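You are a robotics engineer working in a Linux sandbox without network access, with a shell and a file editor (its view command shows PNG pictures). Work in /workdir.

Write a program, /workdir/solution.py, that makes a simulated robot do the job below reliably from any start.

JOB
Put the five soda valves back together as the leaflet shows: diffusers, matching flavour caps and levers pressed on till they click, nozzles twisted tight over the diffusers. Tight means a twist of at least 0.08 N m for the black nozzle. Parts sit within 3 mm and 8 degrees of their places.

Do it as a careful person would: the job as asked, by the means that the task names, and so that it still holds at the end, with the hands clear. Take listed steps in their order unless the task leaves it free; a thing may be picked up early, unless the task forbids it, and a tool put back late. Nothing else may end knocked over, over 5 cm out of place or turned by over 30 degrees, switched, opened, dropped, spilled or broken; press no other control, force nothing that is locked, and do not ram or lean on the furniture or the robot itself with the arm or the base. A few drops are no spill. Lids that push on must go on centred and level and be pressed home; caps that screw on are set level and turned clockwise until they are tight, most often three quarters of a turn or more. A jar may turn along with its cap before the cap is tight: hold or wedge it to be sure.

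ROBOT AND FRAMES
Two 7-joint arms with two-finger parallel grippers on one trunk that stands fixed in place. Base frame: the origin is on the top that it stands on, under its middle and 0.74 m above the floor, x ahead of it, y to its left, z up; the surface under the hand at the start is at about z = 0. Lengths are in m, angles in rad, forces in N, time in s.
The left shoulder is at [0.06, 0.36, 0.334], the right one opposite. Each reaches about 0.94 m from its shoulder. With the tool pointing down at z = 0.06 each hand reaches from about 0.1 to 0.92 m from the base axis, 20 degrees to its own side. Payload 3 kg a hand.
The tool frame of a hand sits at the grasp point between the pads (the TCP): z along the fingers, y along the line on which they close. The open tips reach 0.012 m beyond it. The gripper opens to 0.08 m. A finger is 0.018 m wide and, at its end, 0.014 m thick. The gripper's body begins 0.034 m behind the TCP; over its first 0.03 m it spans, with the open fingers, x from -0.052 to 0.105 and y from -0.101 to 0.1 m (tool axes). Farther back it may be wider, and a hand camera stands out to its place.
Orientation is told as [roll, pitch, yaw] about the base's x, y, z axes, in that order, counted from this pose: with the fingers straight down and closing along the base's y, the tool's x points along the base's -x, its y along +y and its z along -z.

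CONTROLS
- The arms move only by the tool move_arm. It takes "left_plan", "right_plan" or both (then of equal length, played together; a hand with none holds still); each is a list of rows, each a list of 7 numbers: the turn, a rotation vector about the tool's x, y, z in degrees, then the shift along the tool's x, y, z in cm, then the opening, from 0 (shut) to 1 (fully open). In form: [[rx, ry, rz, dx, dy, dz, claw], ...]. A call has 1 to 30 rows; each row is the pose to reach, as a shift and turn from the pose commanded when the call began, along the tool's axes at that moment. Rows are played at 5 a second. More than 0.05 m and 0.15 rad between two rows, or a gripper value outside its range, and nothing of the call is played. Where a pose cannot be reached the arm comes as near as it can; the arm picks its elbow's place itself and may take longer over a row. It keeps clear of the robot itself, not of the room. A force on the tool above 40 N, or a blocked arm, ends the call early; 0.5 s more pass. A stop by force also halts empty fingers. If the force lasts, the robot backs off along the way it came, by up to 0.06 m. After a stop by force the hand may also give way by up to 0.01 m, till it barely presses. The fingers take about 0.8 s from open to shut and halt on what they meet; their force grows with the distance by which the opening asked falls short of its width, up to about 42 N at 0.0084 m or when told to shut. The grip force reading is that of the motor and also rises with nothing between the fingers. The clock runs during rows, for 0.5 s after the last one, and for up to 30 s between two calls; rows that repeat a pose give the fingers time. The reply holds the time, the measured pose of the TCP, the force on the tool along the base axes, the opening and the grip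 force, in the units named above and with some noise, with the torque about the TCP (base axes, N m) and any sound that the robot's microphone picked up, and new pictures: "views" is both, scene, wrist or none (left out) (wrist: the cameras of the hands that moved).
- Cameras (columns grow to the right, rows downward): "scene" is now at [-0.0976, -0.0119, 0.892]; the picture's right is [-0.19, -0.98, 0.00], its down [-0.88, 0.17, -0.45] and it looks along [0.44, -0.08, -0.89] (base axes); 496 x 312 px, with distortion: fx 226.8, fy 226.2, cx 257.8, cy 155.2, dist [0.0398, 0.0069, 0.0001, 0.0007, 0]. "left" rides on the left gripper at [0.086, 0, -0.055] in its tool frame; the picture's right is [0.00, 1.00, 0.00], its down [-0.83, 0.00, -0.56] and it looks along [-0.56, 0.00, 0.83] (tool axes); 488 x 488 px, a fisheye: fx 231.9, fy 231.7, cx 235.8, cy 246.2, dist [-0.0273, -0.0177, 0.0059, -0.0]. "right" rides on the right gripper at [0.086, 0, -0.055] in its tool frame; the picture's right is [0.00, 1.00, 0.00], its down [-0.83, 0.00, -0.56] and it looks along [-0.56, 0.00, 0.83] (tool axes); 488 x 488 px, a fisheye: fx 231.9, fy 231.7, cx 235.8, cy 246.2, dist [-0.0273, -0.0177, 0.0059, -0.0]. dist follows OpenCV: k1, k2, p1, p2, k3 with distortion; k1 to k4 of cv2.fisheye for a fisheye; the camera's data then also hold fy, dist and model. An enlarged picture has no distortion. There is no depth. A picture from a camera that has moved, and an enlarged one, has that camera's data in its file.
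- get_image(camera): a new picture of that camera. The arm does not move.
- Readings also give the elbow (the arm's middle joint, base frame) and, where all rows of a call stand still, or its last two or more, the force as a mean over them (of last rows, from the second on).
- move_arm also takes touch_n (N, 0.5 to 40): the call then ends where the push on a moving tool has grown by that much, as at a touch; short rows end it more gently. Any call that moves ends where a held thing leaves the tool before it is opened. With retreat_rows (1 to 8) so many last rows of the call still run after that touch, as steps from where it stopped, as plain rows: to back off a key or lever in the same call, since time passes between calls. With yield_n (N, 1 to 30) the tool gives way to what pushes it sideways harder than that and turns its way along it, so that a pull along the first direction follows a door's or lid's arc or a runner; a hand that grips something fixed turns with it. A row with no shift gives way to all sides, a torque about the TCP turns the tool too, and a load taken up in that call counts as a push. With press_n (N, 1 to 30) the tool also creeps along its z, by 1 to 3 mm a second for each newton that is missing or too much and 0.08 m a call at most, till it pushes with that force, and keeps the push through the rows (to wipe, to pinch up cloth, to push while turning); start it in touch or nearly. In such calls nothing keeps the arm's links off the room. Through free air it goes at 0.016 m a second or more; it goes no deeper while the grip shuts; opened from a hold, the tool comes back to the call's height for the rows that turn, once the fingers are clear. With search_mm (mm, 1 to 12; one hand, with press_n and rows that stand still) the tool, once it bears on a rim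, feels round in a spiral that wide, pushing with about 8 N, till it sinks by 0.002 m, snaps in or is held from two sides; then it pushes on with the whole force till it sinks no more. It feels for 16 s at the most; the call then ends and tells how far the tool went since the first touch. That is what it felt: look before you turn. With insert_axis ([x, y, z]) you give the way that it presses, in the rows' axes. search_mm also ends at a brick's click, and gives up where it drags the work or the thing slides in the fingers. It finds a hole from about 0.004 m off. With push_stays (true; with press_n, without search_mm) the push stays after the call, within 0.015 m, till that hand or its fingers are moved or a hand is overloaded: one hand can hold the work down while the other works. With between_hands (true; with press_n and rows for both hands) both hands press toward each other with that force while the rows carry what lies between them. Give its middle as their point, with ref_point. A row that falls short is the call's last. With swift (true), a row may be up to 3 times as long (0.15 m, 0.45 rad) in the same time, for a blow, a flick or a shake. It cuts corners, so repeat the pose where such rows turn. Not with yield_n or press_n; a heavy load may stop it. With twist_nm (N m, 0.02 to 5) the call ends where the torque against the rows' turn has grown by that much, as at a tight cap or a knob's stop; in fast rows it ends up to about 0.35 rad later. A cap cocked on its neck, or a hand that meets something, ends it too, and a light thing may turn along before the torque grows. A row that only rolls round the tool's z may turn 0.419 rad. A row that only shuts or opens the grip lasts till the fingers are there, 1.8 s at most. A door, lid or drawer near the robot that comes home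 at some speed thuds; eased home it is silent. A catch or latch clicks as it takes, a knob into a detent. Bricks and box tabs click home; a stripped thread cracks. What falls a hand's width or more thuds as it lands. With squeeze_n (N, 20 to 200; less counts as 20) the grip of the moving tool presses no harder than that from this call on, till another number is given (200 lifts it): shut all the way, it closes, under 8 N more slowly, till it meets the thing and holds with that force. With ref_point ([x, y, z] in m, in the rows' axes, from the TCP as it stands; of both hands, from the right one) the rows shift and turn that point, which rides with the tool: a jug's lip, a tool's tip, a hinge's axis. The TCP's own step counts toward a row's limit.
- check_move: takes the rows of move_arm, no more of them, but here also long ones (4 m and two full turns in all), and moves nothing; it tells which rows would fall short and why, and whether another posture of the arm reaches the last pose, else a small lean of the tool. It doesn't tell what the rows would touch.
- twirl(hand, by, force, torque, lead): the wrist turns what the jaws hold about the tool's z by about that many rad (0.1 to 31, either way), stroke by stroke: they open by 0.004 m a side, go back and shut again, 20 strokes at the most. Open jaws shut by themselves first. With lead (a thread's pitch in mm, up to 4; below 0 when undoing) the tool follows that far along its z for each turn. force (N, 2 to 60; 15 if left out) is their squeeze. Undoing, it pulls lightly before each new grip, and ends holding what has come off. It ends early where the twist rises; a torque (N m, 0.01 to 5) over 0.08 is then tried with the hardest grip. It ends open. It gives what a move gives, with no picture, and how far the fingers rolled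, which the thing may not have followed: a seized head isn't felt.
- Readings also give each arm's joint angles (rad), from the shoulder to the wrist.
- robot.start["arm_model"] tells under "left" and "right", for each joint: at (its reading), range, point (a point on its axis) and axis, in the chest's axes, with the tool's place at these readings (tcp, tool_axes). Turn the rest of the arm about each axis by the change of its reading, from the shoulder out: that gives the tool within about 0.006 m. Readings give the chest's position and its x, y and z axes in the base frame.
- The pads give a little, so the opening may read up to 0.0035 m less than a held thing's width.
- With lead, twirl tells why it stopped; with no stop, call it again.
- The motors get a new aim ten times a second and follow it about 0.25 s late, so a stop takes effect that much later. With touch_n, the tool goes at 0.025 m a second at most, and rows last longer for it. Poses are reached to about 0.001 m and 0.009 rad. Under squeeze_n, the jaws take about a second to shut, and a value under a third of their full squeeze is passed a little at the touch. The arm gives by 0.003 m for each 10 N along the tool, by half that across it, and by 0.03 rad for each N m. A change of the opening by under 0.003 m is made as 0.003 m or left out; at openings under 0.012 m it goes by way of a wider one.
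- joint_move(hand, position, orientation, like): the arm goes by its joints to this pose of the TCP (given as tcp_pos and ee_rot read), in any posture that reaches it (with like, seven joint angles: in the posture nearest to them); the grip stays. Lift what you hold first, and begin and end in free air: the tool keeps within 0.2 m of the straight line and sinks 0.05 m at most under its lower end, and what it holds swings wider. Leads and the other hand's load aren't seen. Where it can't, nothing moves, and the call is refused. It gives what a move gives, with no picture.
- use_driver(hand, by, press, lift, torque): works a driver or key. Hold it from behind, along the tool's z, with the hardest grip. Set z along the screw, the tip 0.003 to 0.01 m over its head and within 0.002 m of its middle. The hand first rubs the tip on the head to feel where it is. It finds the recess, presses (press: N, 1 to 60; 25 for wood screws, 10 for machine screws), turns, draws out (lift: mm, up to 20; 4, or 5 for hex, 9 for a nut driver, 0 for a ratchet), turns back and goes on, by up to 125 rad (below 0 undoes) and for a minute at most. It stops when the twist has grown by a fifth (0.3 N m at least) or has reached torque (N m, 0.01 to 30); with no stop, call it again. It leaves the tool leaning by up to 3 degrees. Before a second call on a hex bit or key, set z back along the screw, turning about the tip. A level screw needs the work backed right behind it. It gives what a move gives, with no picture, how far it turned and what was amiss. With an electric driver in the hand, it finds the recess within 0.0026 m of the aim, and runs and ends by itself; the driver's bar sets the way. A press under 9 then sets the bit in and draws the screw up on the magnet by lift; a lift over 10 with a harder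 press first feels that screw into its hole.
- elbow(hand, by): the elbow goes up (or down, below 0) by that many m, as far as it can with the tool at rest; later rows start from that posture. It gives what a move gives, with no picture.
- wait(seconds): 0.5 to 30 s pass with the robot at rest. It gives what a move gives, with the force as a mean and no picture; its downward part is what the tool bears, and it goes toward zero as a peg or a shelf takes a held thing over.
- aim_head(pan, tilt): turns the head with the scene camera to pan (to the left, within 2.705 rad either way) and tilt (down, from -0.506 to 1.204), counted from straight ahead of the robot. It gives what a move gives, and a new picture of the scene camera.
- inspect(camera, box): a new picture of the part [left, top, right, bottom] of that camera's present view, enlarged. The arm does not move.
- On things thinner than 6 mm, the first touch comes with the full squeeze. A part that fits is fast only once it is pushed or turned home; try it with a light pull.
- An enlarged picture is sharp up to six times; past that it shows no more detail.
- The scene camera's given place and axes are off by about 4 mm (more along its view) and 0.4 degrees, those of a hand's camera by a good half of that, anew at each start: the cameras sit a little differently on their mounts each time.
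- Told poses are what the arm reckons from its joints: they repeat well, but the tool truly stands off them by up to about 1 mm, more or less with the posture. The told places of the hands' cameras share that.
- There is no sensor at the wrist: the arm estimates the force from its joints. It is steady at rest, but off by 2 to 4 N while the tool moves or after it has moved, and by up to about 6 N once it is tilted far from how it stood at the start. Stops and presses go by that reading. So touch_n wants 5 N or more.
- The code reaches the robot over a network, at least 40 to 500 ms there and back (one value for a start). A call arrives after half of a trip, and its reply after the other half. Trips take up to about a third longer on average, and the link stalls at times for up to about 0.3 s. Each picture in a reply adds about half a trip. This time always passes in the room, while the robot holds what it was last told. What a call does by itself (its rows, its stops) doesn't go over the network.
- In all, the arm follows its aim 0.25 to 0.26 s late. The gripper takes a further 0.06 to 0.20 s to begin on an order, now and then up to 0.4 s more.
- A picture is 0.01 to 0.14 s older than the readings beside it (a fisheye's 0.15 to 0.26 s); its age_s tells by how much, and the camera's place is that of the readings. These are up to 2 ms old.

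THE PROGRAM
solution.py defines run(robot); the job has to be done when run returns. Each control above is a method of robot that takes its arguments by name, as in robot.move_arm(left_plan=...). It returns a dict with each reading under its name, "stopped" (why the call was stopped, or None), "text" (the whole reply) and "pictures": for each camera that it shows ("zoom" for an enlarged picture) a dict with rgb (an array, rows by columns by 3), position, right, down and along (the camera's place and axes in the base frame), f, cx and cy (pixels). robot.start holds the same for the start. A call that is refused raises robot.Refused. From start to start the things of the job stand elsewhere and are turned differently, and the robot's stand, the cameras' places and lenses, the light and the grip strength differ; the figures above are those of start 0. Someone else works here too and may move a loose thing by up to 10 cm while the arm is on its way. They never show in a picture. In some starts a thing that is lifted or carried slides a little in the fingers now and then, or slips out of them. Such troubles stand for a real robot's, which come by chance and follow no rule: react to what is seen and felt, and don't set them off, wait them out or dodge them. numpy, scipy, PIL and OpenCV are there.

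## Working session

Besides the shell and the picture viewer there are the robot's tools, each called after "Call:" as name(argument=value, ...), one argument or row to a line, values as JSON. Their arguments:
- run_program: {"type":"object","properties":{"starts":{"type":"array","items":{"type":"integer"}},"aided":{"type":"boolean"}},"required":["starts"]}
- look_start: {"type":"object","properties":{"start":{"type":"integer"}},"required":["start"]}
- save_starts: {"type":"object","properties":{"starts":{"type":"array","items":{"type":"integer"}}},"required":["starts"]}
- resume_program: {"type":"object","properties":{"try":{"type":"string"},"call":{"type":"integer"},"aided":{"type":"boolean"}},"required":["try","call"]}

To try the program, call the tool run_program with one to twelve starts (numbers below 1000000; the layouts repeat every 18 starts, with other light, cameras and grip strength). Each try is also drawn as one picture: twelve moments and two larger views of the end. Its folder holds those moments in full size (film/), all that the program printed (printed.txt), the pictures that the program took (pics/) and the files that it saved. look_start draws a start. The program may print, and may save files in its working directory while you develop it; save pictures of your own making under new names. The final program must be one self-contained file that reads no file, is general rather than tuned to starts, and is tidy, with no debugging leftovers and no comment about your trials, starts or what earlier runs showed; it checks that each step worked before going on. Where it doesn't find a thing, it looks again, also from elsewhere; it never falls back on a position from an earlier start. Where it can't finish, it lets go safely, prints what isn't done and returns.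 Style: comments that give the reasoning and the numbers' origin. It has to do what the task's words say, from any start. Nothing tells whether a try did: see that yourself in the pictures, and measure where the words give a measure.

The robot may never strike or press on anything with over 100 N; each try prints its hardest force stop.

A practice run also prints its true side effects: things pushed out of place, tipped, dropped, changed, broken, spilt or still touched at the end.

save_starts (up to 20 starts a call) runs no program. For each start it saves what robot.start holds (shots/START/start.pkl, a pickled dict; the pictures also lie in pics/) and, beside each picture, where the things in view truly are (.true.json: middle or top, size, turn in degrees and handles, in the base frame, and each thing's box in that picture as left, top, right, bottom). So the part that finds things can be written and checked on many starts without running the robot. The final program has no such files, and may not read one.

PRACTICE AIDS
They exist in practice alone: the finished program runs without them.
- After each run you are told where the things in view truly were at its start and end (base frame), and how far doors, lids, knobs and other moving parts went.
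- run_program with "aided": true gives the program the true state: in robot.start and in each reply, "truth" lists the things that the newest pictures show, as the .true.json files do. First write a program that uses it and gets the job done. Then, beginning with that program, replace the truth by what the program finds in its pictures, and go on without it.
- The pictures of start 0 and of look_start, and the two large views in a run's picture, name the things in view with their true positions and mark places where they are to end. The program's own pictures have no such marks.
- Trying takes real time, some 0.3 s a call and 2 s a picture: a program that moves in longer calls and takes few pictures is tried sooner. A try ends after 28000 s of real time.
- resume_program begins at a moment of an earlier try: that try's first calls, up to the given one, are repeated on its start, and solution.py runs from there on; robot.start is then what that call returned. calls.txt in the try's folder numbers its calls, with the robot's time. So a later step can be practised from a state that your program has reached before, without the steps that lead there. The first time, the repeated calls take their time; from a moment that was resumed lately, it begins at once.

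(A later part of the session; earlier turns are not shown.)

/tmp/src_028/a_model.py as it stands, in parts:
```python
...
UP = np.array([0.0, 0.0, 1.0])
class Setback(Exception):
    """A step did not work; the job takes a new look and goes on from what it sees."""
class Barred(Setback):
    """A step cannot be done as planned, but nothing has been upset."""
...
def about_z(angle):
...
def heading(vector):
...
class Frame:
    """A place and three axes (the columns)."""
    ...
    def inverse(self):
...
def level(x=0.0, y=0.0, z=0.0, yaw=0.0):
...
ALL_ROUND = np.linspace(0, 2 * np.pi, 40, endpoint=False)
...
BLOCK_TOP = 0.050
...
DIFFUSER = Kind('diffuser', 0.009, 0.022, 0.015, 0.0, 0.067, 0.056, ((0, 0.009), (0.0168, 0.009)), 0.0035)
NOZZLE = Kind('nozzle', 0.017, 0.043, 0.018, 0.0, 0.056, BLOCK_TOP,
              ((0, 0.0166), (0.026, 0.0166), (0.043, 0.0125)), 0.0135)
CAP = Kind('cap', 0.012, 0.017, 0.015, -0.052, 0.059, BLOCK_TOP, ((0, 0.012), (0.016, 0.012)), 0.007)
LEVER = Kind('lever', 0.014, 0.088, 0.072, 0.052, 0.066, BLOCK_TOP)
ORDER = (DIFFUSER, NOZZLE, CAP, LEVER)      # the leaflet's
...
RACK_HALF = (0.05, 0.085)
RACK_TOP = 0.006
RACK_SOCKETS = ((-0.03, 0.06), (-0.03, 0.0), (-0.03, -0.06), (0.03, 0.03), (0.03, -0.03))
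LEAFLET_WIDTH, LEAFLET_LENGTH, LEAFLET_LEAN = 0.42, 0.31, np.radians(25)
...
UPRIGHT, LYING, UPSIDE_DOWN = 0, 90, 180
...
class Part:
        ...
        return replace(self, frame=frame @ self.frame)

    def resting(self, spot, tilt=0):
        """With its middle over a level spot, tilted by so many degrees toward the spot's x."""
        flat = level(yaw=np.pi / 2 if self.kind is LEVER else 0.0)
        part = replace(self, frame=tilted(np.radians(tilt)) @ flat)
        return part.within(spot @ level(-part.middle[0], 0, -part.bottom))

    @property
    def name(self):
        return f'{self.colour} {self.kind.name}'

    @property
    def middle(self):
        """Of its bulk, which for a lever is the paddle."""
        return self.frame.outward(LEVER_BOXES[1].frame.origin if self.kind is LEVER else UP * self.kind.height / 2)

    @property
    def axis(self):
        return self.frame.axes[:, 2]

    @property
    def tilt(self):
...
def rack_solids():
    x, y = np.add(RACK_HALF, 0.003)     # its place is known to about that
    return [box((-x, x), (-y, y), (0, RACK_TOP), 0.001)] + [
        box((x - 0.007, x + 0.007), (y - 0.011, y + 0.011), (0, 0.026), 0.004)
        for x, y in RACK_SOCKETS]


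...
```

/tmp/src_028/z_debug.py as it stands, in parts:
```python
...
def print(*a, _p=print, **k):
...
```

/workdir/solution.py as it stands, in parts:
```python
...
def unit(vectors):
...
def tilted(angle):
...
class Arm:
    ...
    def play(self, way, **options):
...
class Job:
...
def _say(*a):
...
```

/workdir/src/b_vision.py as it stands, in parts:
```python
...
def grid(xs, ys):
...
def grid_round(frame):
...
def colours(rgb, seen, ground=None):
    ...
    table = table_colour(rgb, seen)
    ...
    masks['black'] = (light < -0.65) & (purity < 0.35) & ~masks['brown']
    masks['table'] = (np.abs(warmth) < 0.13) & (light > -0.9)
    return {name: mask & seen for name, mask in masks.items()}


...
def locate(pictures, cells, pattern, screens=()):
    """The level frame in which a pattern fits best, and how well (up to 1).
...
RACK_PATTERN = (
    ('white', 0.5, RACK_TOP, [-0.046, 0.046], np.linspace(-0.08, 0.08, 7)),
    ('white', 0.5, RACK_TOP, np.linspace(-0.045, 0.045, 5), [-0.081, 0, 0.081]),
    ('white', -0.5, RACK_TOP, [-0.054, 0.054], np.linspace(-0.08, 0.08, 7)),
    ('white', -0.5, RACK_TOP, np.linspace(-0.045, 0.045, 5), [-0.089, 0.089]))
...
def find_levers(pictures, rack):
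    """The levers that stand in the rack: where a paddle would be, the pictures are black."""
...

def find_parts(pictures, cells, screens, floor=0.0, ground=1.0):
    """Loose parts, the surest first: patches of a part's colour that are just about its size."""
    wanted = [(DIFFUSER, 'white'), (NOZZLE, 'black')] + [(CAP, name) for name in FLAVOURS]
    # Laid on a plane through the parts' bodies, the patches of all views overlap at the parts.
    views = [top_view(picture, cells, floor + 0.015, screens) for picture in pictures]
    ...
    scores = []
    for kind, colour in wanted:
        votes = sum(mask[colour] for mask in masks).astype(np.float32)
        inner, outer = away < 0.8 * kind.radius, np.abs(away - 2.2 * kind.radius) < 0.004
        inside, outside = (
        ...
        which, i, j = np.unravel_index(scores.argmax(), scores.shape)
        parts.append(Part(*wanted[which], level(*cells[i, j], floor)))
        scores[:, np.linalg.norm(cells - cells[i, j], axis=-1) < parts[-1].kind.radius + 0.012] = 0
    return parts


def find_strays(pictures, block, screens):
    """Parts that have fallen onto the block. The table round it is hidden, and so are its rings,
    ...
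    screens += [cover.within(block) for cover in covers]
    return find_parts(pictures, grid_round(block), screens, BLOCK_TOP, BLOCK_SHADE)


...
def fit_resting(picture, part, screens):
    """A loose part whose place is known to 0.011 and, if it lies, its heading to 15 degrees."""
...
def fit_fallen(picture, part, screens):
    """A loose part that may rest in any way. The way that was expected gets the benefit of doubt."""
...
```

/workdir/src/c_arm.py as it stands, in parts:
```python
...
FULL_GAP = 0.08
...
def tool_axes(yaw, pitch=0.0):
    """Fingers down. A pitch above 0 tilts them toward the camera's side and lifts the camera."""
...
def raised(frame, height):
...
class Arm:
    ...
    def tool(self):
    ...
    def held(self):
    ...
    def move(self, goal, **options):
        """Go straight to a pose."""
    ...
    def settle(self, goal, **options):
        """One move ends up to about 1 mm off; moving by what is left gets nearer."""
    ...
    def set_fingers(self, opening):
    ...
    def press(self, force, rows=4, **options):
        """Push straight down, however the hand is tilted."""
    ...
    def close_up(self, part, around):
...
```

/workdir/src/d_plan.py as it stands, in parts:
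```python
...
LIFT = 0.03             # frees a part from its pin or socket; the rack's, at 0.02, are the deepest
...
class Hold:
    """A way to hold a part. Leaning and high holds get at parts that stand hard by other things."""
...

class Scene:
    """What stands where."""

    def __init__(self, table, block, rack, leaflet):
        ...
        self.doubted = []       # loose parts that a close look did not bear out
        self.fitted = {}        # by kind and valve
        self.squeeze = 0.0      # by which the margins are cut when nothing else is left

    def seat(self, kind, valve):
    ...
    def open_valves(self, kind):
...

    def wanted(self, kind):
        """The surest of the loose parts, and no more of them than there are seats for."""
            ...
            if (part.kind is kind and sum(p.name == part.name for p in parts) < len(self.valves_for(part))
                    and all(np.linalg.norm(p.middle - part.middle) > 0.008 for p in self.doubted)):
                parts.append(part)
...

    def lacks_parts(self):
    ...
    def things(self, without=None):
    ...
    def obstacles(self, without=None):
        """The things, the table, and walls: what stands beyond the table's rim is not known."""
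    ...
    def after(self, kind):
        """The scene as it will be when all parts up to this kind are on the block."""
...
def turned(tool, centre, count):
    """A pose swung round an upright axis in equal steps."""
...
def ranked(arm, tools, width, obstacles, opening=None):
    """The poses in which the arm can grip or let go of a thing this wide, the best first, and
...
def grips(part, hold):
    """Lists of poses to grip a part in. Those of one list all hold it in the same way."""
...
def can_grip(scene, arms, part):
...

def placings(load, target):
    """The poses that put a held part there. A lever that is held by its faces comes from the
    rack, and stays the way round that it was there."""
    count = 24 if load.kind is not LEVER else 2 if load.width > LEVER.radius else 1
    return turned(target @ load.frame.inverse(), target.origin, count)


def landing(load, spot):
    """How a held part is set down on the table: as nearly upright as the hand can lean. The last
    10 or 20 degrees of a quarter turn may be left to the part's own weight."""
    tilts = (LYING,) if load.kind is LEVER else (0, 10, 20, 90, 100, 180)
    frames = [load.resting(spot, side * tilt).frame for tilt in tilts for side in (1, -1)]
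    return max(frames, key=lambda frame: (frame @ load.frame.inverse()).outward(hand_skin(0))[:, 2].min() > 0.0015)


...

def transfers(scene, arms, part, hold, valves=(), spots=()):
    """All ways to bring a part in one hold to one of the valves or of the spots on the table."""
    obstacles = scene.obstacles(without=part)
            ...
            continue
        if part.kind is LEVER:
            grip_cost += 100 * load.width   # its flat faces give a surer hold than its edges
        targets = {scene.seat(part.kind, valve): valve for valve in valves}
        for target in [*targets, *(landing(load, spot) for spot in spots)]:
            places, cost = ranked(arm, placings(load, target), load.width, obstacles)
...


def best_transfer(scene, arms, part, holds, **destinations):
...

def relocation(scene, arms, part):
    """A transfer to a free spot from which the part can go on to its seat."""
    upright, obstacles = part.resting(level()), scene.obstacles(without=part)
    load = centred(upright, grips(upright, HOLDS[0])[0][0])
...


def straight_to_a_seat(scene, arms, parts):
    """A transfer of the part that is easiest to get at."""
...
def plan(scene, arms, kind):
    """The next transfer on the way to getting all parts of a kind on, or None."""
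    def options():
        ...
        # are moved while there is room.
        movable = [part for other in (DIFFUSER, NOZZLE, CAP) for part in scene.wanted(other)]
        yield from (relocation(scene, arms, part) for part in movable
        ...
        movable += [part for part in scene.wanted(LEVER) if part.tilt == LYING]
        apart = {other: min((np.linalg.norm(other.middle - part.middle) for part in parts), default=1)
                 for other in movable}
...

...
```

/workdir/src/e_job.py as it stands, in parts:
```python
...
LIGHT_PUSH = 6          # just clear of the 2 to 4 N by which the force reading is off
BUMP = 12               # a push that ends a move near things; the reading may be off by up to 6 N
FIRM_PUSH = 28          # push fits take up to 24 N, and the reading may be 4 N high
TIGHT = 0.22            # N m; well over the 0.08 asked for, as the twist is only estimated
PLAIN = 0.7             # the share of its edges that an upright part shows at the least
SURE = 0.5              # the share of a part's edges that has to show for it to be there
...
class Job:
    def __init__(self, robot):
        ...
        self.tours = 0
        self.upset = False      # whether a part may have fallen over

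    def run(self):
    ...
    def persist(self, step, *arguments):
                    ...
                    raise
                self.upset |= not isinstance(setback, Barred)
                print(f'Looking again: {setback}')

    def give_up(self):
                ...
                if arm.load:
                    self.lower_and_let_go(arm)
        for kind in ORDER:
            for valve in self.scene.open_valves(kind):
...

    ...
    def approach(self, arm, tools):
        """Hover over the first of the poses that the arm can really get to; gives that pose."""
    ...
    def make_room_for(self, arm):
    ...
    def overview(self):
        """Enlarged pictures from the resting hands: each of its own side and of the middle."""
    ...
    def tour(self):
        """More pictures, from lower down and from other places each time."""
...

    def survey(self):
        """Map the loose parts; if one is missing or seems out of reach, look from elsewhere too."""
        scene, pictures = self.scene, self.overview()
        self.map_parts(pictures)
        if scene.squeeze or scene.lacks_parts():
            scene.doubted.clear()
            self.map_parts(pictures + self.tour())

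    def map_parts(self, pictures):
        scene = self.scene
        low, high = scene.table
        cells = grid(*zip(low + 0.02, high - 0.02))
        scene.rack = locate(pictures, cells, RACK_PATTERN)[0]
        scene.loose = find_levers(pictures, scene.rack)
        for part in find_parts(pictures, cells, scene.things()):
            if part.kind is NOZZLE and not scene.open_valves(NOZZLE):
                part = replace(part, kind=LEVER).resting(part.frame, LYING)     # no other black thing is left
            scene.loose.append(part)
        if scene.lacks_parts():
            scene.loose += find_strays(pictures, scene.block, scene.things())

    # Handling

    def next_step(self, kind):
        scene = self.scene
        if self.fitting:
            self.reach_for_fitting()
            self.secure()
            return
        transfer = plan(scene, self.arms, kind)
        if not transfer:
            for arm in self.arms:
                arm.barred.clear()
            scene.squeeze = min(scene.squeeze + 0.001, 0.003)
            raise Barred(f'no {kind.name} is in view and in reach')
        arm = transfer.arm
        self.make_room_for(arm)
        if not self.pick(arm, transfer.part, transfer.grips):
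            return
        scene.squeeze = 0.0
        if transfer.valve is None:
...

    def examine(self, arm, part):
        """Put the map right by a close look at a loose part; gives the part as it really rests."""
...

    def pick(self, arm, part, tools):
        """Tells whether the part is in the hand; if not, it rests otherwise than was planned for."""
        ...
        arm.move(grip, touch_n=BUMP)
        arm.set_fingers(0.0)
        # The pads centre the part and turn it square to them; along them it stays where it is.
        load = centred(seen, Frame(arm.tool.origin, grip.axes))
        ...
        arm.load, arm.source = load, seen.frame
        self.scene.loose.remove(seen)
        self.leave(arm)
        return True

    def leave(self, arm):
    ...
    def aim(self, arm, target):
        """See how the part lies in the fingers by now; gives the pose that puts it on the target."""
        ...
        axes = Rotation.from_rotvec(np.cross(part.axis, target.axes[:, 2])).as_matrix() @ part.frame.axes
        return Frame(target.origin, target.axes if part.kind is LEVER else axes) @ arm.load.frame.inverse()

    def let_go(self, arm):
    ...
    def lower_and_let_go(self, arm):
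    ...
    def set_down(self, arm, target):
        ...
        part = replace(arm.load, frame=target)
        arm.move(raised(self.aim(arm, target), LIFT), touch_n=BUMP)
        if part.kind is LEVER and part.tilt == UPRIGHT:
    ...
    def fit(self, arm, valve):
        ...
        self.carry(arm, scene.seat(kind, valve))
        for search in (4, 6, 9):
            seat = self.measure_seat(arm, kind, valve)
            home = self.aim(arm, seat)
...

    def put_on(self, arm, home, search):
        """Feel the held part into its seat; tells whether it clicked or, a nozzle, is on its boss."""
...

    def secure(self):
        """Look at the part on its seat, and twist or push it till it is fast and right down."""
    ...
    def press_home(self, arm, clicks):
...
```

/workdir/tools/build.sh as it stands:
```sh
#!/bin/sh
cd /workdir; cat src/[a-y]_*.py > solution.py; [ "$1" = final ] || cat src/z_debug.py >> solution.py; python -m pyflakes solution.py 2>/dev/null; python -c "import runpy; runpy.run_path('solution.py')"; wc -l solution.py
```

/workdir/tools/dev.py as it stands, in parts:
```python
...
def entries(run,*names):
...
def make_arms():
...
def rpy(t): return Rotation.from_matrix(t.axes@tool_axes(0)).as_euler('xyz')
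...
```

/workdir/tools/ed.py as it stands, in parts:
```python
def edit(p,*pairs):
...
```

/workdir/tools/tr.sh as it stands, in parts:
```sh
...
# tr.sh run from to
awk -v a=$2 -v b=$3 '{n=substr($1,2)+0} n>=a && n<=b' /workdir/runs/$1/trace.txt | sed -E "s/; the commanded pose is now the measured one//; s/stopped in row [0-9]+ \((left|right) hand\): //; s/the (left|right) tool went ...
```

```bash
cd /workdir/tools && python3 - <<'E'
from ed import edit
edit('b_vision.py',
"    masks['table'] =","    masks['glaring'] = (purity < 0.12) & (light < 0.05)     # a flat black face from above\n    masks['table'] =",
('def find_parts(','    # Laid on a plane'),
'''def find_parts(pictures, cells, sought, screens, floor=0.0, ground=1.0):
    """Loose parts of the sought kinds and colours, the surest first: patches of a part's colour
    that are just about its size."""
''',
'''    for kind, colour in wanted:
        votes = sum(mask[colour] for mask in masks).astype(np.float32)
''','''    for kind, colour in sought:
        votes = sum(mask[colour] | mask['glaring'] & (kind is LEVER) for mask in masks).astype(np.float32)
''',
"Part(*wanted[which]","Part(*sought[which]",
"def find_strays(pictures, block, screens):","def find_strays(pictures, block, sought, screens):",
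"grid_round(block), screens, BLOCK_TOP","grid_round(block), sought, screens, BLOCK_TOP")
edit('d_plan.py',
"        self.fitted = {}        # by kind and valve\n","        self.fitted = {}        # by kind and valve\n        self.sockets = []       # the frames of the levers that were taken from the rack\n",
'''    def wanted(self, kind):''','''    def sought(self):
        """The kinds and colours that may lie about. No lever does while a nozzle, as black, is off."""
        return ([(NOZZLE if self.open_valves(NOZZLE) else LEVER, 'black')]
                + [(DIFFUSER, 'white') for _ in self.open_valves(DIFFUSER)[:1]]
                + [(CAP, self.flavours[valve]) for valve in self.open_valves(CAP)])

    def wanted(self, kind):''',
"all(np.linalg.norm(p.middle - part.middle) > 0.008 for p in self.doubted)","not part.twin_among(self.doubted)",
('def placings(','def landing('),
'''def placings(load, target):
    """The poses that put a held part there. A lever stays the way round that it was in the rack;
    of one that has fallen, and so is held by its edges, the two faces cannot be told apart."""
    either_way = load.width > LEVER.radius and target.axes[2, 2] > 0.5
    return turned(target @ load.frame.inverse(), target.origin, 1 + either_way if load.kind is LEVER else 24)


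''',
'''    tilts = (LYING,) if load.kind is LEVER else (0, 10, 20, 90, 100, 180)
    frames = [load.resting(spot, side * tilt) for tilt in tilts for side in (1, -1)]
''','''    frames = [load.resting(spot, side * tilt) for tilt in (0, 10, 20, 90, 100, 180) for side in (1, -1)]
''',
'''def transfers(scene, arms, part, hold, valves=(), spots=()):
    """All ways to bring a part in one hold to one of the valves or of the spots on the table."""''',
'''def transfers(scene, arms, part, hold, valves=(), spots=(), frames=()):
    """All ways to bring a part in one hold to a valve, a spot on the table or a given frame."""''',
"for target in [*targets, *(landing","for target in [*targets, *frames, *(landing",
'''    """A transfer to a free spot from which the part can go on to its seat."""
''','''    """A transfer to a place from which the part can go on to its seat."""
    if part.kind is LEVER:
        return back_to_the_rack(scene, arms, part)
''',
'''def relocation(''','''def back_to_the_rack(scene, arms, lever):
    """A fallen lever needs a socket to stand in. It takes a leaning hand to turn it upright; if
    there is no room for that where it lies, it is first laid down where there is."""
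    def into_socket(part):
        return best_transfer(scene, arms, part, UPENDING_HOLDS, frames=empty)

    empty = [socket for socket in scene.sockets if not replace(lever, frame=socket).twin_among(scene.loose)]
    laid = (lever.resting(spot @ level(yaw=yaw), LYING)
            for spot in free_spots(scene, arms, lever) for yaw in ALL_ROUND[::4])
    return into_socket(lever) or best_transfer(
        scene, arms, lever, HOLDS, frames=[part.frame for part in laid if into_socket(part)])


def relocation(''',
'''

class Scene:''','''UPENDING_HOLDS = [Hold(0, 48), Hold(0.5, 40)]      # about half a quarter turn; the rest at the socket


class Scene:''',
('        movable = [part for other in (DIFFUSER, NOZZLE, CAP)','        apart = {'),
'''        movable = [part for other in ORDER for part in scene.wanted(other) if not part.in_rack]
        yield from (relocation(scene, arms, part) for part in movable
                    if part.tilt != UPRIGHT or not can_grip(scene.after(part.kind), arms, part))
        parts = scene.wanted(kind)
        yield straight_to_a_seat(scene, arms, [part for part in parts if part.tilt == UPRIGHT])
        # What is left has to change hands, or is hemmed in by a neighbour.
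''')
edit('a_model.py',
'''    @property
    def bottom(self):''','''    @property
    def in_rack(self):
        """Said of a loose part: a lever does not stand by itself."""
        return self.kind is LEVER and self.tilt == UPRIGHT

    @property
    def bottom(self):''',
'''    @property
    def name(self):''','''    def twin_among(self, parts):
        """The same part in another map, if it is there; a map is good to about 0.004."""
        return next((part for part in parts
                     if part.name == self.name and np.hypot(*(part.middle - self.middle)[:2]) < 0.008), None)

    @property
    def name(self):''')
edit('e_job.py',
"        self.upset = False      # whether a part may have fallen over\n","        self.unknown = []       # parts that have turned up at a new place, and may have fallen\n",
"                self.upset |= not isinstance(setback, Barred)\n","",
('    def survey(self):','    # Handling'),
'''    def survey(self):
        """Map the loose parts; if one is missing or seems out of reach, look from elsewhere too."""
        scene, pictures = self.scene, self.overview()
        known = [part for part in scene.loose if part not in self.unknown]
        self.map_parts(pictures)
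        if scene.squeeze or scene.lacks_parts():
            scene.doubted.clear()
            self.map_parts(pictures + self.tour())
        # From high up all parts seem to stand, so what a close look has shown of them is kept.
        twins = {part: part.twin_among(known) for part in scene.loose}
        scene.loose = [twin if twin and twin.tilt != UPRIGHT else part for part, twin in twins.items()]
        self.unknown = [part for part, twin in twins.items() if not twin and not part.in_rack]

    def map_parts(self, pictures):
        scene = self.scene
        low, high = scene.table
        cells = grid(*zip(low + 0.02, high - 0.02))
        scene.rack = locate(pictures, cells, RACK_PATTERN)[0]
        scene.loose = find_levers(pictures, scene.rack)
        scene.loose += find_parts(pictures, cells, scene.sought(), scene.things())
        if scene.lacks_parts():
            scene.loose += find_strays(pictures, scene.block, scene.sought(), scene.things())

    def look_over(self, part):
        """Examine a part from the lowest place above it that a hand gets to."""
        for rise, pitch in itertools.product((0.02, 0.06, 0.1), np.radians([0, 24, 48])):
            point = part.middle + rise * UP
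            tools = turned(Frame(point, tool_axes(0, pitch)), point, 12)
            options = {arm: ranked(arm, tools, FULL_GAP, self.scene.obstacles(), FULL_GAP) for arm in self.arms}
            arm = min(self.arms, key=lambda arm: options[arm][1])
            if options[arm][0]:
                self.make_room_for(arm)
                self.approach(arm, options[arm][0])
                self.examine(arm, part)
                break
        self.unknown.remove(part)

    def examine(self, arm, part):
        """Put the map right by a close look at a loose part; gives the part as it really rests."""
        scene, screens = self.scene, self.scene.things(without=part)
        # The picture has room for the part to lie any way round its middle.
        picture = arm.close_up(part, 0.065 if part.kind is LEVER and not part.in_rack else 0.015)
        seen, support = fit_resting(picture, part, screens)
        if part in self.unknown or (support < PLAIN and not part.in_rack):
            seen, support = fit_fallen(picture, part, screens)
        if support < SURE:
            scene.doubted.append(part)
            raise Barred(f'the {part.name} is not where it was')
        scene.loose[scene.loose.index(part)] = seen
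        return seen

''',
'''        transfer = plan(scene, self.arms, kind)
''','''        for part in [part for other in ORDER for part in scene.wanted(other) if part in self.unknown]:
            self.look_over(part)
        transfer = plan(scene, self.arms, kind)
''',
'''        self.scene.loose.remove(seen)
''','''        self.scene.loose.remove(seen)
        if seen.in_rack:
            self.scene.sockets.append(seen.frame)
''',
'''        arm.set_fingers(0.0)
        # The pads centre''','''        if seen.kind is LEVER and not seen.in_rack:
            arm.press(LIGHT_PUSH)       # it lies so flat that the tips have to be right down
        arm.set_fingers(0.0)
        # The pads centre''',
'''        return Frame(target.origin, target.axes if part.kind is LEVER else axes) @ arm.load.frame.inverse()
''','''        if part.kind is LEVER:
            axes = target.axes @ about_z(0 if axes[:, 0] @ target.axes[:, 0] > 0 else np.pi)
        return Frame(target.origin, axes) @ arm.load.frame.inverse()
''',
('        arm.move(raised(self.aim(arm, target), LIFT), touch_n=BUMP)','        self.lower_and_let_go(arm)\n        self.scene.loose.insert'),
'''        home = self.aim(arm, target)
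        if not part.in_rack:
            arm.move(raised(home, LIFT), touch_n=BUMP)
            part = part.resting(level(*part.middle[:2], part.bottom, heading(part.axis)), part.tilt)
        elif all(self.feel_in(arm, home, SOCKET_DEPTH, search) < 0.008 for search in SEARCHES):
            raise Setback(f'the {part.name} does not go back into the rack')
''',
"        for search in (4, 6, 9):\n","        for search in SEARCHES:\n",
('    def put_on(','    def secure('),
'''    def feel_in(self, arm, home, depth, search):
        """Lower the held part onto its pin or into its slot, which it meets this far above home,
        and feel round if it rests on the rim. Tells how far in it has gone."""
        def sunk():
            return depth - (arm.tool.origin - home.origin)[2]

        arm.move(raised(home, LIFT + 0.003), slack=0.01, touch_n=BUMP)
        arm.settle(raised(home, depth + 0.005), touch_n=BUMP)
        arm.press(LIGHT_PUSH, rows=10)
        if sunk() < 0.002:
            arm.press(10, search_mm=search)
        return sunk()

    def put_on(self, arm, home, search):
        """Tells whether the held part has clicked home or, a nozzle, stands on its thread."""
        kind, clicks = arm.load.kind, arm.clicks
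        sunk = self.feel_in(arm, home, kind.mouth - kind.seat, search)
        if kind is NOZZLE:
            return sunk > -0.004
        if arm.held.bottom > kind.seat + 0.004:
            arm.press(LIGHT_PUSH + 2, rows=8)
        return (arm.held.bottom < kind.mouth - 0.001 or arm.clicks > clicks) and self.press_home(arm, clicks)

''',
"TIGHT = 0.22 ","SEARCHES = (4, 6, 9)    # mm; how widely the hand feels for a seat, try by try\nTIGHT = 0.22 ")
s=open('/workdir/src/e_job.py').read()
i=s.rindex('    def examine('); j=s.index('    def pick(')
open('/workdir/src/e_job.py','w').write(s[:i]+s[j:])
edit('a_model.py',"RACK_TOP = 0.006\n","RACK_TOP, SOCKET_DEPTH = 0.006, 0.02\n","(y - 0.011, y + 0.011), (0, 0.026), 0.004)","(y - 0.011, y + 0.011), (0, RACK_TOP + SOCKET_DEPTH), 0.004)")
edit('b_vision.py',"        parts.append(Part(*sought[which], level(*cells[i, j], floor)))\n",
"        part = Part(*sought[which], level(*cells[i, j], floor))\n        parts.append(part.resting(part.frame, LYING) if part.kind is LEVER else part)\n",
"< parts[-1].kind.radius + 0.012]","< part.kind.radius + 0.012]")
E
cd /workdir; tools/build.sh; cat > /tmp/lv3.py <<'E'
exec(open('/workdir/tools/dev.py').read())
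arms=make_arms()
E=list(entries('028_start34','find_parts','plan'))
for e in E:
    if e[0]=='find_parts' and 640<e[1]<970 and len(e[2])==3: print(e[1],len(e[2][0]),[p.middle for p in find_parts(e[2][0],e[2][1],[(LEVER,'black')],e[2][2])])
for n in (887,908):
    scene=[e for e in E if e[0]=='plan' and e[1]==n][0][2][0]; scene.loose=[p for p in scene.loose if p.kind is LEVER]
    scene.sockets=[scene.rack@level(*xy,RACK_TOP,np.pi/2) for xy in RACK_SOCKETS]
    t0=time.time(); t=plan(scene,arms,LEVER); print(n,time.time()-t0,t and (t.arm.name,t.cost,rpy(t.grips[0]),t.target.origin,t.target.axes[:,2]))
E
python /tmp/lv3.py
```

```text
1899 solution.py
645 4 [array([ 0.36  , -0.278 ,  0.0705]), array([ 0.406 , -0.264 ,  0.0705])]
665 9 [array([ 0.358 , -0.28  ,  0.0705]), array([0.608 , 0.17  , 0.0705]), array([ 0.606 , -0.244 ,  0.0705]), array([ 0.406 , -0.266 ,  0.0705]), array([ 0.748 , -0.248 ,  0.0705])]
759 4 [array([ 0.36  , -0.278 ,  0.0705]), array([ 0.406 , -0.262 ,  0.0705])]
781 10 [array([ 0.358 , -0.28  ,  0.0705]), array([ 0.606 , -0.242 ,  0.0705]), array([0.608 , 0.17  , 0.0705]), array([ 0.404 , -0.264 ,  0.0705])]
807 4 [array([ 0.36  , -0.28  ,  0.0705]), array([ 0.408 , -0.266 ,  0.0705])]
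830 10 [array([ 0.36  , -0.282 ,  0.0705]), array([ 0.608 , -0.242 ,  0.0705]), array([0.608 , 0.168 , 0.0705]), array([ 0.41  , -0.268 ,  0.0705])]
834 4 [array([ 0.358 , -0.28  ,  0.0705]), array([ 0.732 , -0.252 ,  0.0705])]
855 9 [array([ 0.36  , -0.28  ,  0.0705]), array([0.608 , 0.168 , 0.0705]), array([ 0.606 , -0.244 ,  0.0705]), array([ 0.748 , -0.248 ,  0.0705]), array([ 0.408 , -0.264 ,  0.0705])]
859 4 [array([ 0.358 , -0.28  ,  0.0705]), array([ 0.408 , -0.264 ,  0.0705])]
881 10 [array([ 0.358 , -0.282 ,  0.0705]), array([ 0.608 , -0.244 ,  0.0705]), array([0.608 , 0.17  , 0.0705]), array([ 0.408 , -0.264 ,  0.0705]), array([ 0.732 , -0.25  ,  0.0705])]
937 4 [array([0.394 , 0.318 , 0.0705])]
966 4 [array([0.394 , 0.318 , 0.0705])]
887 3.634650945663452 ('right', np.float64(22.50157475499971), array([0.    , 0.    , 0.3765]), array([0.4295, 0.282 , 0.0038]), array([1., 0., 0.]))
908 2.496030330657959 ('left', np.float64(6.502822333372726), array([0.    , 0.8378, 0.    ]), array([0.4172, 0.0374, 0.05  ]), array([0., 0., 1.]))Traceback (most recent call last):
  File "<stdin>", line 17, in <module>
  File "/workdir/tools/ed.py", line 7, in edit
    assert s.count(a)==1,(s.count(a),a); s=s.replace(a,b)
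           ^^^^^^^^^^^^^
AssertionError: (0, '    tilts = (LYING,) if load.kind is LEVER else (0, 10, 20, 90, 100, 180)\n    frames = [load.resting(spot, side * tilt) for tilt in tilts for side in (1, -1)]\n')
```

```bash
ls -t /tmp/bash_jobs.*/ | head -3; ls /tmp/bash_jobs.*/$(ls -t /tmp/bash_jobs.*/ | sed -n 2p)
```

```text
ad6042b5d9d6
ad6042b5d9d6
```

```bash
cd /workdir/tools && cat > ed.py <<'E'
def edit(p,*pairs):
    p='/workdir/src/'+p; s=open(p).read()
    for a,b in zip(pairs[::2],pairs[1::2]):
        k=a[0] if isinstance(a,tuple) else a
        if s.count(k)!=1 or isinstance(a,tuple) and a[1] and s.find(a[1],s.index(k)+1)<0: print('!!! SKIPPED',s.count(k),repr(a)[:200]); continue
        if isinstance(a,tuple):   # from marker up to (not including) marker
            i=s.index(a[0]); j=s.index(a[1],i+1) if a[1] else len(s); s=s[:i]+b+s[j:]
        else: s=s.replace(a,b)
    open(p,'w').write(s)
E
python3 - <<'E'
from ed import edit
edit('d_plan.py',
"        self.fitted = {}        # by kind and valve\n","        self.fitted = {}        # by kind and valve\n        self.sockets = []       # the frames of the levers that were taken from the rack\n",
'''    def wanted(self, kind):''','''    def sought(self):
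        """The kinds and colours that may lie about. No lever does while a nozzle, as black, is off."""
        return ([(NOZZLE if self.open_valves(NOZZLE) else LEVER, 'black')]
                + [(DIFFUSER, 'white') for _ in self.open_valves(DIFFUSER)[:1]]
                + [(CAP, self.flavours[valve]) for valve in self.open_valves(CAP)])

    def wanted(self, kind):''',
"all(np.linalg.norm(p.middle - part.middle) > 0.008 for p in self.doubted)","not part.twin_among(self.doubted)",
('def placings(','def landing('),
'''def placings(load, target):
    """The poses that put a held part there. A lever stays the way round that it was in the rack;
    of one that has fallen, and so is held by its edges, the two faces cannot be told apart."""
    either_way = load.width > LEVER.radius and target.axes[2, 2] > 0.5
    return turned(target @ load.frame.inverse(), target.origin, 1 + either_way if load.kind is LEVER else 24)


''',
'''    tilts = (LYING,) if load.kind is LEVER else (0, 10, 20, 90, 100, 180)
''','''    tilts = (UPRIGHT, 10, 20, LYING, LYING + 10, UPSIDE_DOWN)
''',
'''def transfers(scene, arms, part, hold, valves=(), spots=()):
    """All ways to bring a part in one hold to one of the valves or of the spots on the table."""''',
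'''def transfers(scene, arms, part, hold, valves=(), spots=(), frames=()):
    """All ways to bring a part in one hold to a valve, a spot on the table or a given frame."""''',
"for target in [*targets, *(landing","for target in [*targets, *frames, *(landing",
'''    """A transfer to a free spot from which the part can go on to its seat."""
''','''    """A transfer to a place from which the part can go on to its seat."""
    if part.kind is LEVER:
        return back_to_the_rack(scene, arms, part)
''',
'''def relocation(''','''def back_to_the_rack(scene, arms, lever):
    """A fallen lever needs a socket to stand in. It takes a leaning hand to turn it upright; if
    there is no room for that where it lies, it is first laid down where there is."""
    def into_socket(part):
        return best_transfer(scene, arms, part, UPENDING_HOLDS, frames=empty)

    empty = [socket for socket in scene.sockets if not replace(lever, frame=socket).twin_among(scene.loose)]
    laid = (lever.resting(spot @ level(yaw=yaw), LYING)
            for spot in free_spots(scene, arms, lever) for yaw in ALL_ROUND[::4])
    return into_socket(lever) or best_transfer(
        scene, arms, lever, HOLDS, frames=[part.frame for part in laid if into_socket(part)])


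def relocation(''',
'''

class Scene:''','''UPENDING_HOLDS = [Hold(0, 48), Hold(0.5, 40)]      # about half a quarter turn; the rest at the socket


class Scene:''',
('        movable = [part for other in (DIFFUSER, NOZZLE, CAP)','        apart = {'),
'''        movable = [part for other in ORDER for part in scene.wanted(other) if not part.in_rack]
        yield from (relocation(scene, arms, part) for part in movable
                    if part.tilt != UPRIGHT or not can_grip(scene.after(part.kind), arms, part))
        parts = scene.wanted(kind)
        yield straight_to_a_seat(scene, arms, [part for part in parts if part.tilt == UPRIGHT])
        # What is left has to change hands, or is hemmed in by a neighbour.
''')
edit('a_model.py',
'''    @property
    def bottom(self):''','''    @property
    def in_rack(self):
        """Said of a loose part: a lever does not stand by itself."""
        return self.kind is LEVER and self.tilt == UPRIGHT

    @property
    def bottom(self):''',
'''    @property
    def name(self):''','''    def twin_among(self, parts):
        """The same part in another map, if it is there; a map is good to about 0.004."""
        return next((part for part in parts
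                     if part.name == self.name and np.hypot(*(part.middle - self.middle)[:2]) < 0.008), None)

    @property
    def name(self):''')
edit('e_job.py',
"        self.upset = False      # whether a part may have fallen over\n","        self.unknown = []       # parts that have turned up at a new place, and may have fallen\n",
"                self.upset |= not isinstance(setback, Barred)\n","",
('    def survey(self):','    # Handling'),
'''    def survey(self):
        """Map the loose parts; if one is missing or seems out of reach, look from elsewhere too."""
        scene, pictures = self.scene, self.overview()
        known = [part for part in scene.loose if part not in self.unknown]
        self.map_parts(pictures)
        if scene.squeeze or scene.lacks_parts():
            scene.doubted.clear()
            self.map_parts(pictures + self.tour())
        # From high up all parts seem to stand, so what a close look has shown of them is kept.
        twins = {part: part.twin_among(known) for part in scene.loose}
        scene.loose = [twin if twin and twin.tilt != UPRIGHT else part for part, twin in twins.items()]
        self.unknown = [part for part, twin in twins.items() if not twin and not part.in_rack]

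    def map_parts(self, pictures):
        scene = self.scene
        low, high = scene.table
        cells = grid(*zip(low + 0.02, high - 0.02))
        scene.rack = locate(pictures, cells, RACK_PATTERN)[0]
        scene.loose = find_levers(pictures, scene.rack)
        scene.loose += find_parts(pictures, cells, scene.sought(), scene.things())
        if scene.lacks_parts():
            scene.loose += find_strays(pictures, scene.block, scene.sought(), scene.things())

    def look_over(self, part):
        """Examine a part from the lowest place above it that a hand gets to."""
        for rise, pitch in itertools.product((0.02, 0.06, 0.1), np.radians([0, 24, 48])):
            point = part.middle + rise * UP
            tools = turned(Frame(point, tool_axes(0, pitch)), point, 12)
            options = {arm: ranked(arm, tools, FULL_GAP, self.scene.obstacles(), FULL_GAP) for arm in self.arms}
            arm = min(self.arms, key=lambda arm: options[arm][1])
            if options[arm][0]:
                self.make_room_for(arm)
                self.approach(arm, options[arm][0])
                self.examine(arm, part)
                break
        self.unknown.remove(part)

    def examine(self, arm, part):
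        """Put the map right by a close look at a loose part; gives the part as it really rests."""
        scene, screens = self.scene, self.scene.things(without=part)
        # The picture has room for the part to lie any way round its middle.
        picture = arm.close_up(part, 0.065 if part.kind is LEVER and not part.in_rack else 0.015)
        seen, support = fit_resting(picture, part, screens)
        if part in self.unknown or (support < PLAIN and not part.in_rack):
            seen, support = fit_fallen(picture, part, screens)
        if support < SURE:
            scene.doubted.append(part)
            raise Barred(f'the {part.name} is not where it was')
        scene.loose[scene.loose.index(part)] = seen
        return seen

''',
'''        transfer = plan(scene, self.arms, kind)
''','''        for part in [part for other in ORDER for part in scene.wanted(other) if part in self.unknown]:
            self.look_over(part)
        transfer = plan(scene, self.arms, kind)
''',
'''        self.scene.loose.remove(seen)
''','''        self.scene.loose.remove(seen)
        if seen.in_rack:
            self.scene.sockets.append(seen.frame)
''',
'''        arm.set_fingers(0.0)
        # The pads centre''','''        if seen.kind is LEVER and not seen.in_rack:
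            arm.press(LIGHT_PUSH)       # it lies so flat that the tips have to be right down
        arm.set_fingers(0.0)
        # The pads centre''',
'''        return Frame(target.origin, target.axes if part.kind is LEVER else axes) @ arm.load.frame.inverse()
''','''        if part.kind is LEVER:
            axes = target.axes @ about_z(0 if axes[:, 0] @ target.axes[:, 0] > 0 else np.pi)
        return Frame(target.origin, axes) @ arm.load.frame.inverse()
''',
('        arm.move(raised(self.aim(arm, target), LIFT), touch_n=BUMP)','        self.lower_and_let_go(arm)\n        self.scene.loose.insert'),
'''        home = self.aim(arm, target)
        if not part.in_rack:
            arm.move(raised(home, LIFT), touch_n=BUMP)
            part = part.resting(level(*part.middle[:2], part.bottom, heading(part.axis)), part.tilt)
        elif all(self.feel_in(arm, home, SOCKET_DEPTH, search) < 0.008 for search in SEARCHES):
            raise Setback(f'the {part.name} does not go back into the rack')
''',
"        for search in (4, 6, 9):\n","        for search in SEARCHES:\n",
('    def put_on(','    def secure('),
'''    def feel_in(self, arm, home, depth, search):
        """Lower the held part onto its pin or into its slot, which it meets this far above home,
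        and feel round if it rests on the rim. Tells how far in it has gone."""
        def sunk():
            return depth - (arm.tool.origin - home.origin)[2]

        arm.move(raised(home, LIFT + 0.003), slack=0.01, touch_n=BUMP)
        arm.settle(raised(home, depth + 0.005), touch_n=BUMP)
        arm.press(LIGHT_PUSH, rows=10)
        if sunk() < 0.002:
            arm.press(10, search_mm=search)
        return sunk()

    def put_on(self, arm, home, search):
        """Tells whether the held part has clicked home or, a nozzle, stands on its thread."""
        kind, clicks = arm.load.kind, arm.clicks
        sunk = self.feel_in(arm, home, kind.mouth - kind.seat, search)
        if kind is NOZZLE:
            return sunk > -0.004
        if arm.held.bottom > kind.seat + 0.004:
            arm.press(LIGHT_PUSH + 2, rows=8)
        return (arm.held.bottom < kind.mouth - 0.001 or arm.clicks > clicks) and self.press_home(arm, clicks)

''',
"TIGHT = 0.22 ","SEARCHES = (4, 6, 9)    # mm; how widely the hand feels for a seat, try by try\nTIGHT = 0.22 ")
s=open('/workdir/src/e_job.py').read()
i=s.rindex('    def examine('); j=s.index('    def pick(')
open('/workdir/src/e_job.py','w').write(s[:i]+s[j:])
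edit('a_model.py',"RACK_TOP = 0.006\n","RACK_TOP, SOCKET_DEPTH = 0.006, 0.02\n","(y - 0.011, y + 0.011), (0, 0.026), 0.004)","(y - 0.011, y + 0.011), (0, RACK_TOP + SOCKET_DEPTH), 0.004)")
edit('b_vision.py',"        parts.append(Part(*sought[which], level(*cells[i, j], floor)))\n",
"        part = Part(*sought[which], level(*cells[i, j], floor))\n        parts.append(part.resting(part.frame, LYING) if part.kind is LEVER else part)\n",
"< parts[-1].kind.radius + 0.012]","< part.kind.radius + 0.012]")
E
cd /workdir; tools/build.sh; python /tmp/lv3.py | tail -2
```

```text
1964 solution.py
887 4.7985546588897705 ('left', np.float64(22.499132646379486), array([0.    , 0.    , 0.3765]), array([0.5705, 0.282 , 0.0038]), array([-1.,  0.,  0.]))
908 0.1269073486328125 ('left', np.float64(4.405206903047879), array([0.    , 0.8378, 0.    ]), array([ 0.4832, -0.3352,  0.006 ]), array([0., 0., 1.]))
```

```bash
cd /workdir/tools && python3 - <<'E'
from ed import edit
edit('b_vision.py',"        scores[:, np.linalg.norm(cells - cells[i, j], axis=-1) < part.kind.radius + 0.012] = 0\n",
"        extent = max(part.kind.radius + 0.012, 0.8 * part.kind.height)\n        scores[:, np.linalg.norm(cells - cells[i, j], axis=-1) < extent] = 0\n")
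E
cat > drop.py <<'E'

# practice only: let parts fall on their way
_carry = Job.carry
def _dropping(self, arm, target):
    rng = _S.setdefault('rng', np.random.default_rng(int(abs(self.robot.start['pictures']['left']['f']) * 1e4)))
    k = arm.load.kind.name
    if 'drops' not in _S: _S['drops'] = {n: int(p + rng.uniform()) for n, p in DROPS.items()}
    left = _S['drops']
    if not (left.get(k) and target.origin[2] > 0.045 and arm.held.tilt == 0 and rng.uniform() < 0.6):
        return _carry(self, arm, target)
    left[k] -= 1
    if rng.uniform() < OVER_BLOCK:
        _carry(self, arm, target); arm.move(raised(arm.tool, 0.03)); arm.move(level(*rng.uniform(-.04, .04, 2)) @ arm.tool)
    else:
        way = unit((target.origin - arm.tool.origin) * [1, 1, 0]) * rng.uniform(0.0, .1)
        if k == 'lever': way = np.array([rng.uniform(0.3, 0.38) - arm.tool.origin[0] - 0.365 + self.scene.block.origin[0], 0, 0])
        with suppress(Setback):
            arm.move(raised(arm.tool, 0.05)); arm.move(level(*way, 0) @ arm.tool @ level(yaw=rng.uniform(-.6, .6)) @ tilted(rng.uniform(0.1, .4)))
    arm.opening = arm.gap + 0.012; load, arm.load = arm.load, None; arm.play([arm.tool]); arm.load = load
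    _say('DROPPED', k, arm.tool.origin); arm.set_fingers(0.0); arm.set_fingers(0.0)
Job.carry = _dropping
E
cat > ev.sh <<'E'
#!/bin/sh
# ev.sh run [fromcall tocall]: the events of a run
awk -v a=${2:-0} -v b=${3:-99999} '{n=substr($1,2)+0} n>=a && n<=b' /workdir/runs/$1/trace.txt | grep -E "PRINT|DROPPED|valve None|plan None|fit_fallen|REFUSED" | sed -E 's/ [0-9]+s\]/]/; s/Looking again: //; s/(black|white) //g; s/ (cup lever|[a-z]+ flavour cap)//; s/valve None //; s/  +/ /g; s/\[ /[/g; s/ [0-9.]+s$//; s/moved \[[^]]*\] //; s/([0-9]\.[0-9]{3})[0-9]/\1/g' | cut -c1-${W:-140}
E
chmod +x ev.sh; cd ..; tools/build.sh; (echo "DROPS={'diffuser':.6,'nozzle':.6,'cap':.8,'lever':2}; OVER_BLOCK=0.15"; cat tools/drop.py) >> solution.py
```

```text
1965 solution.py
```

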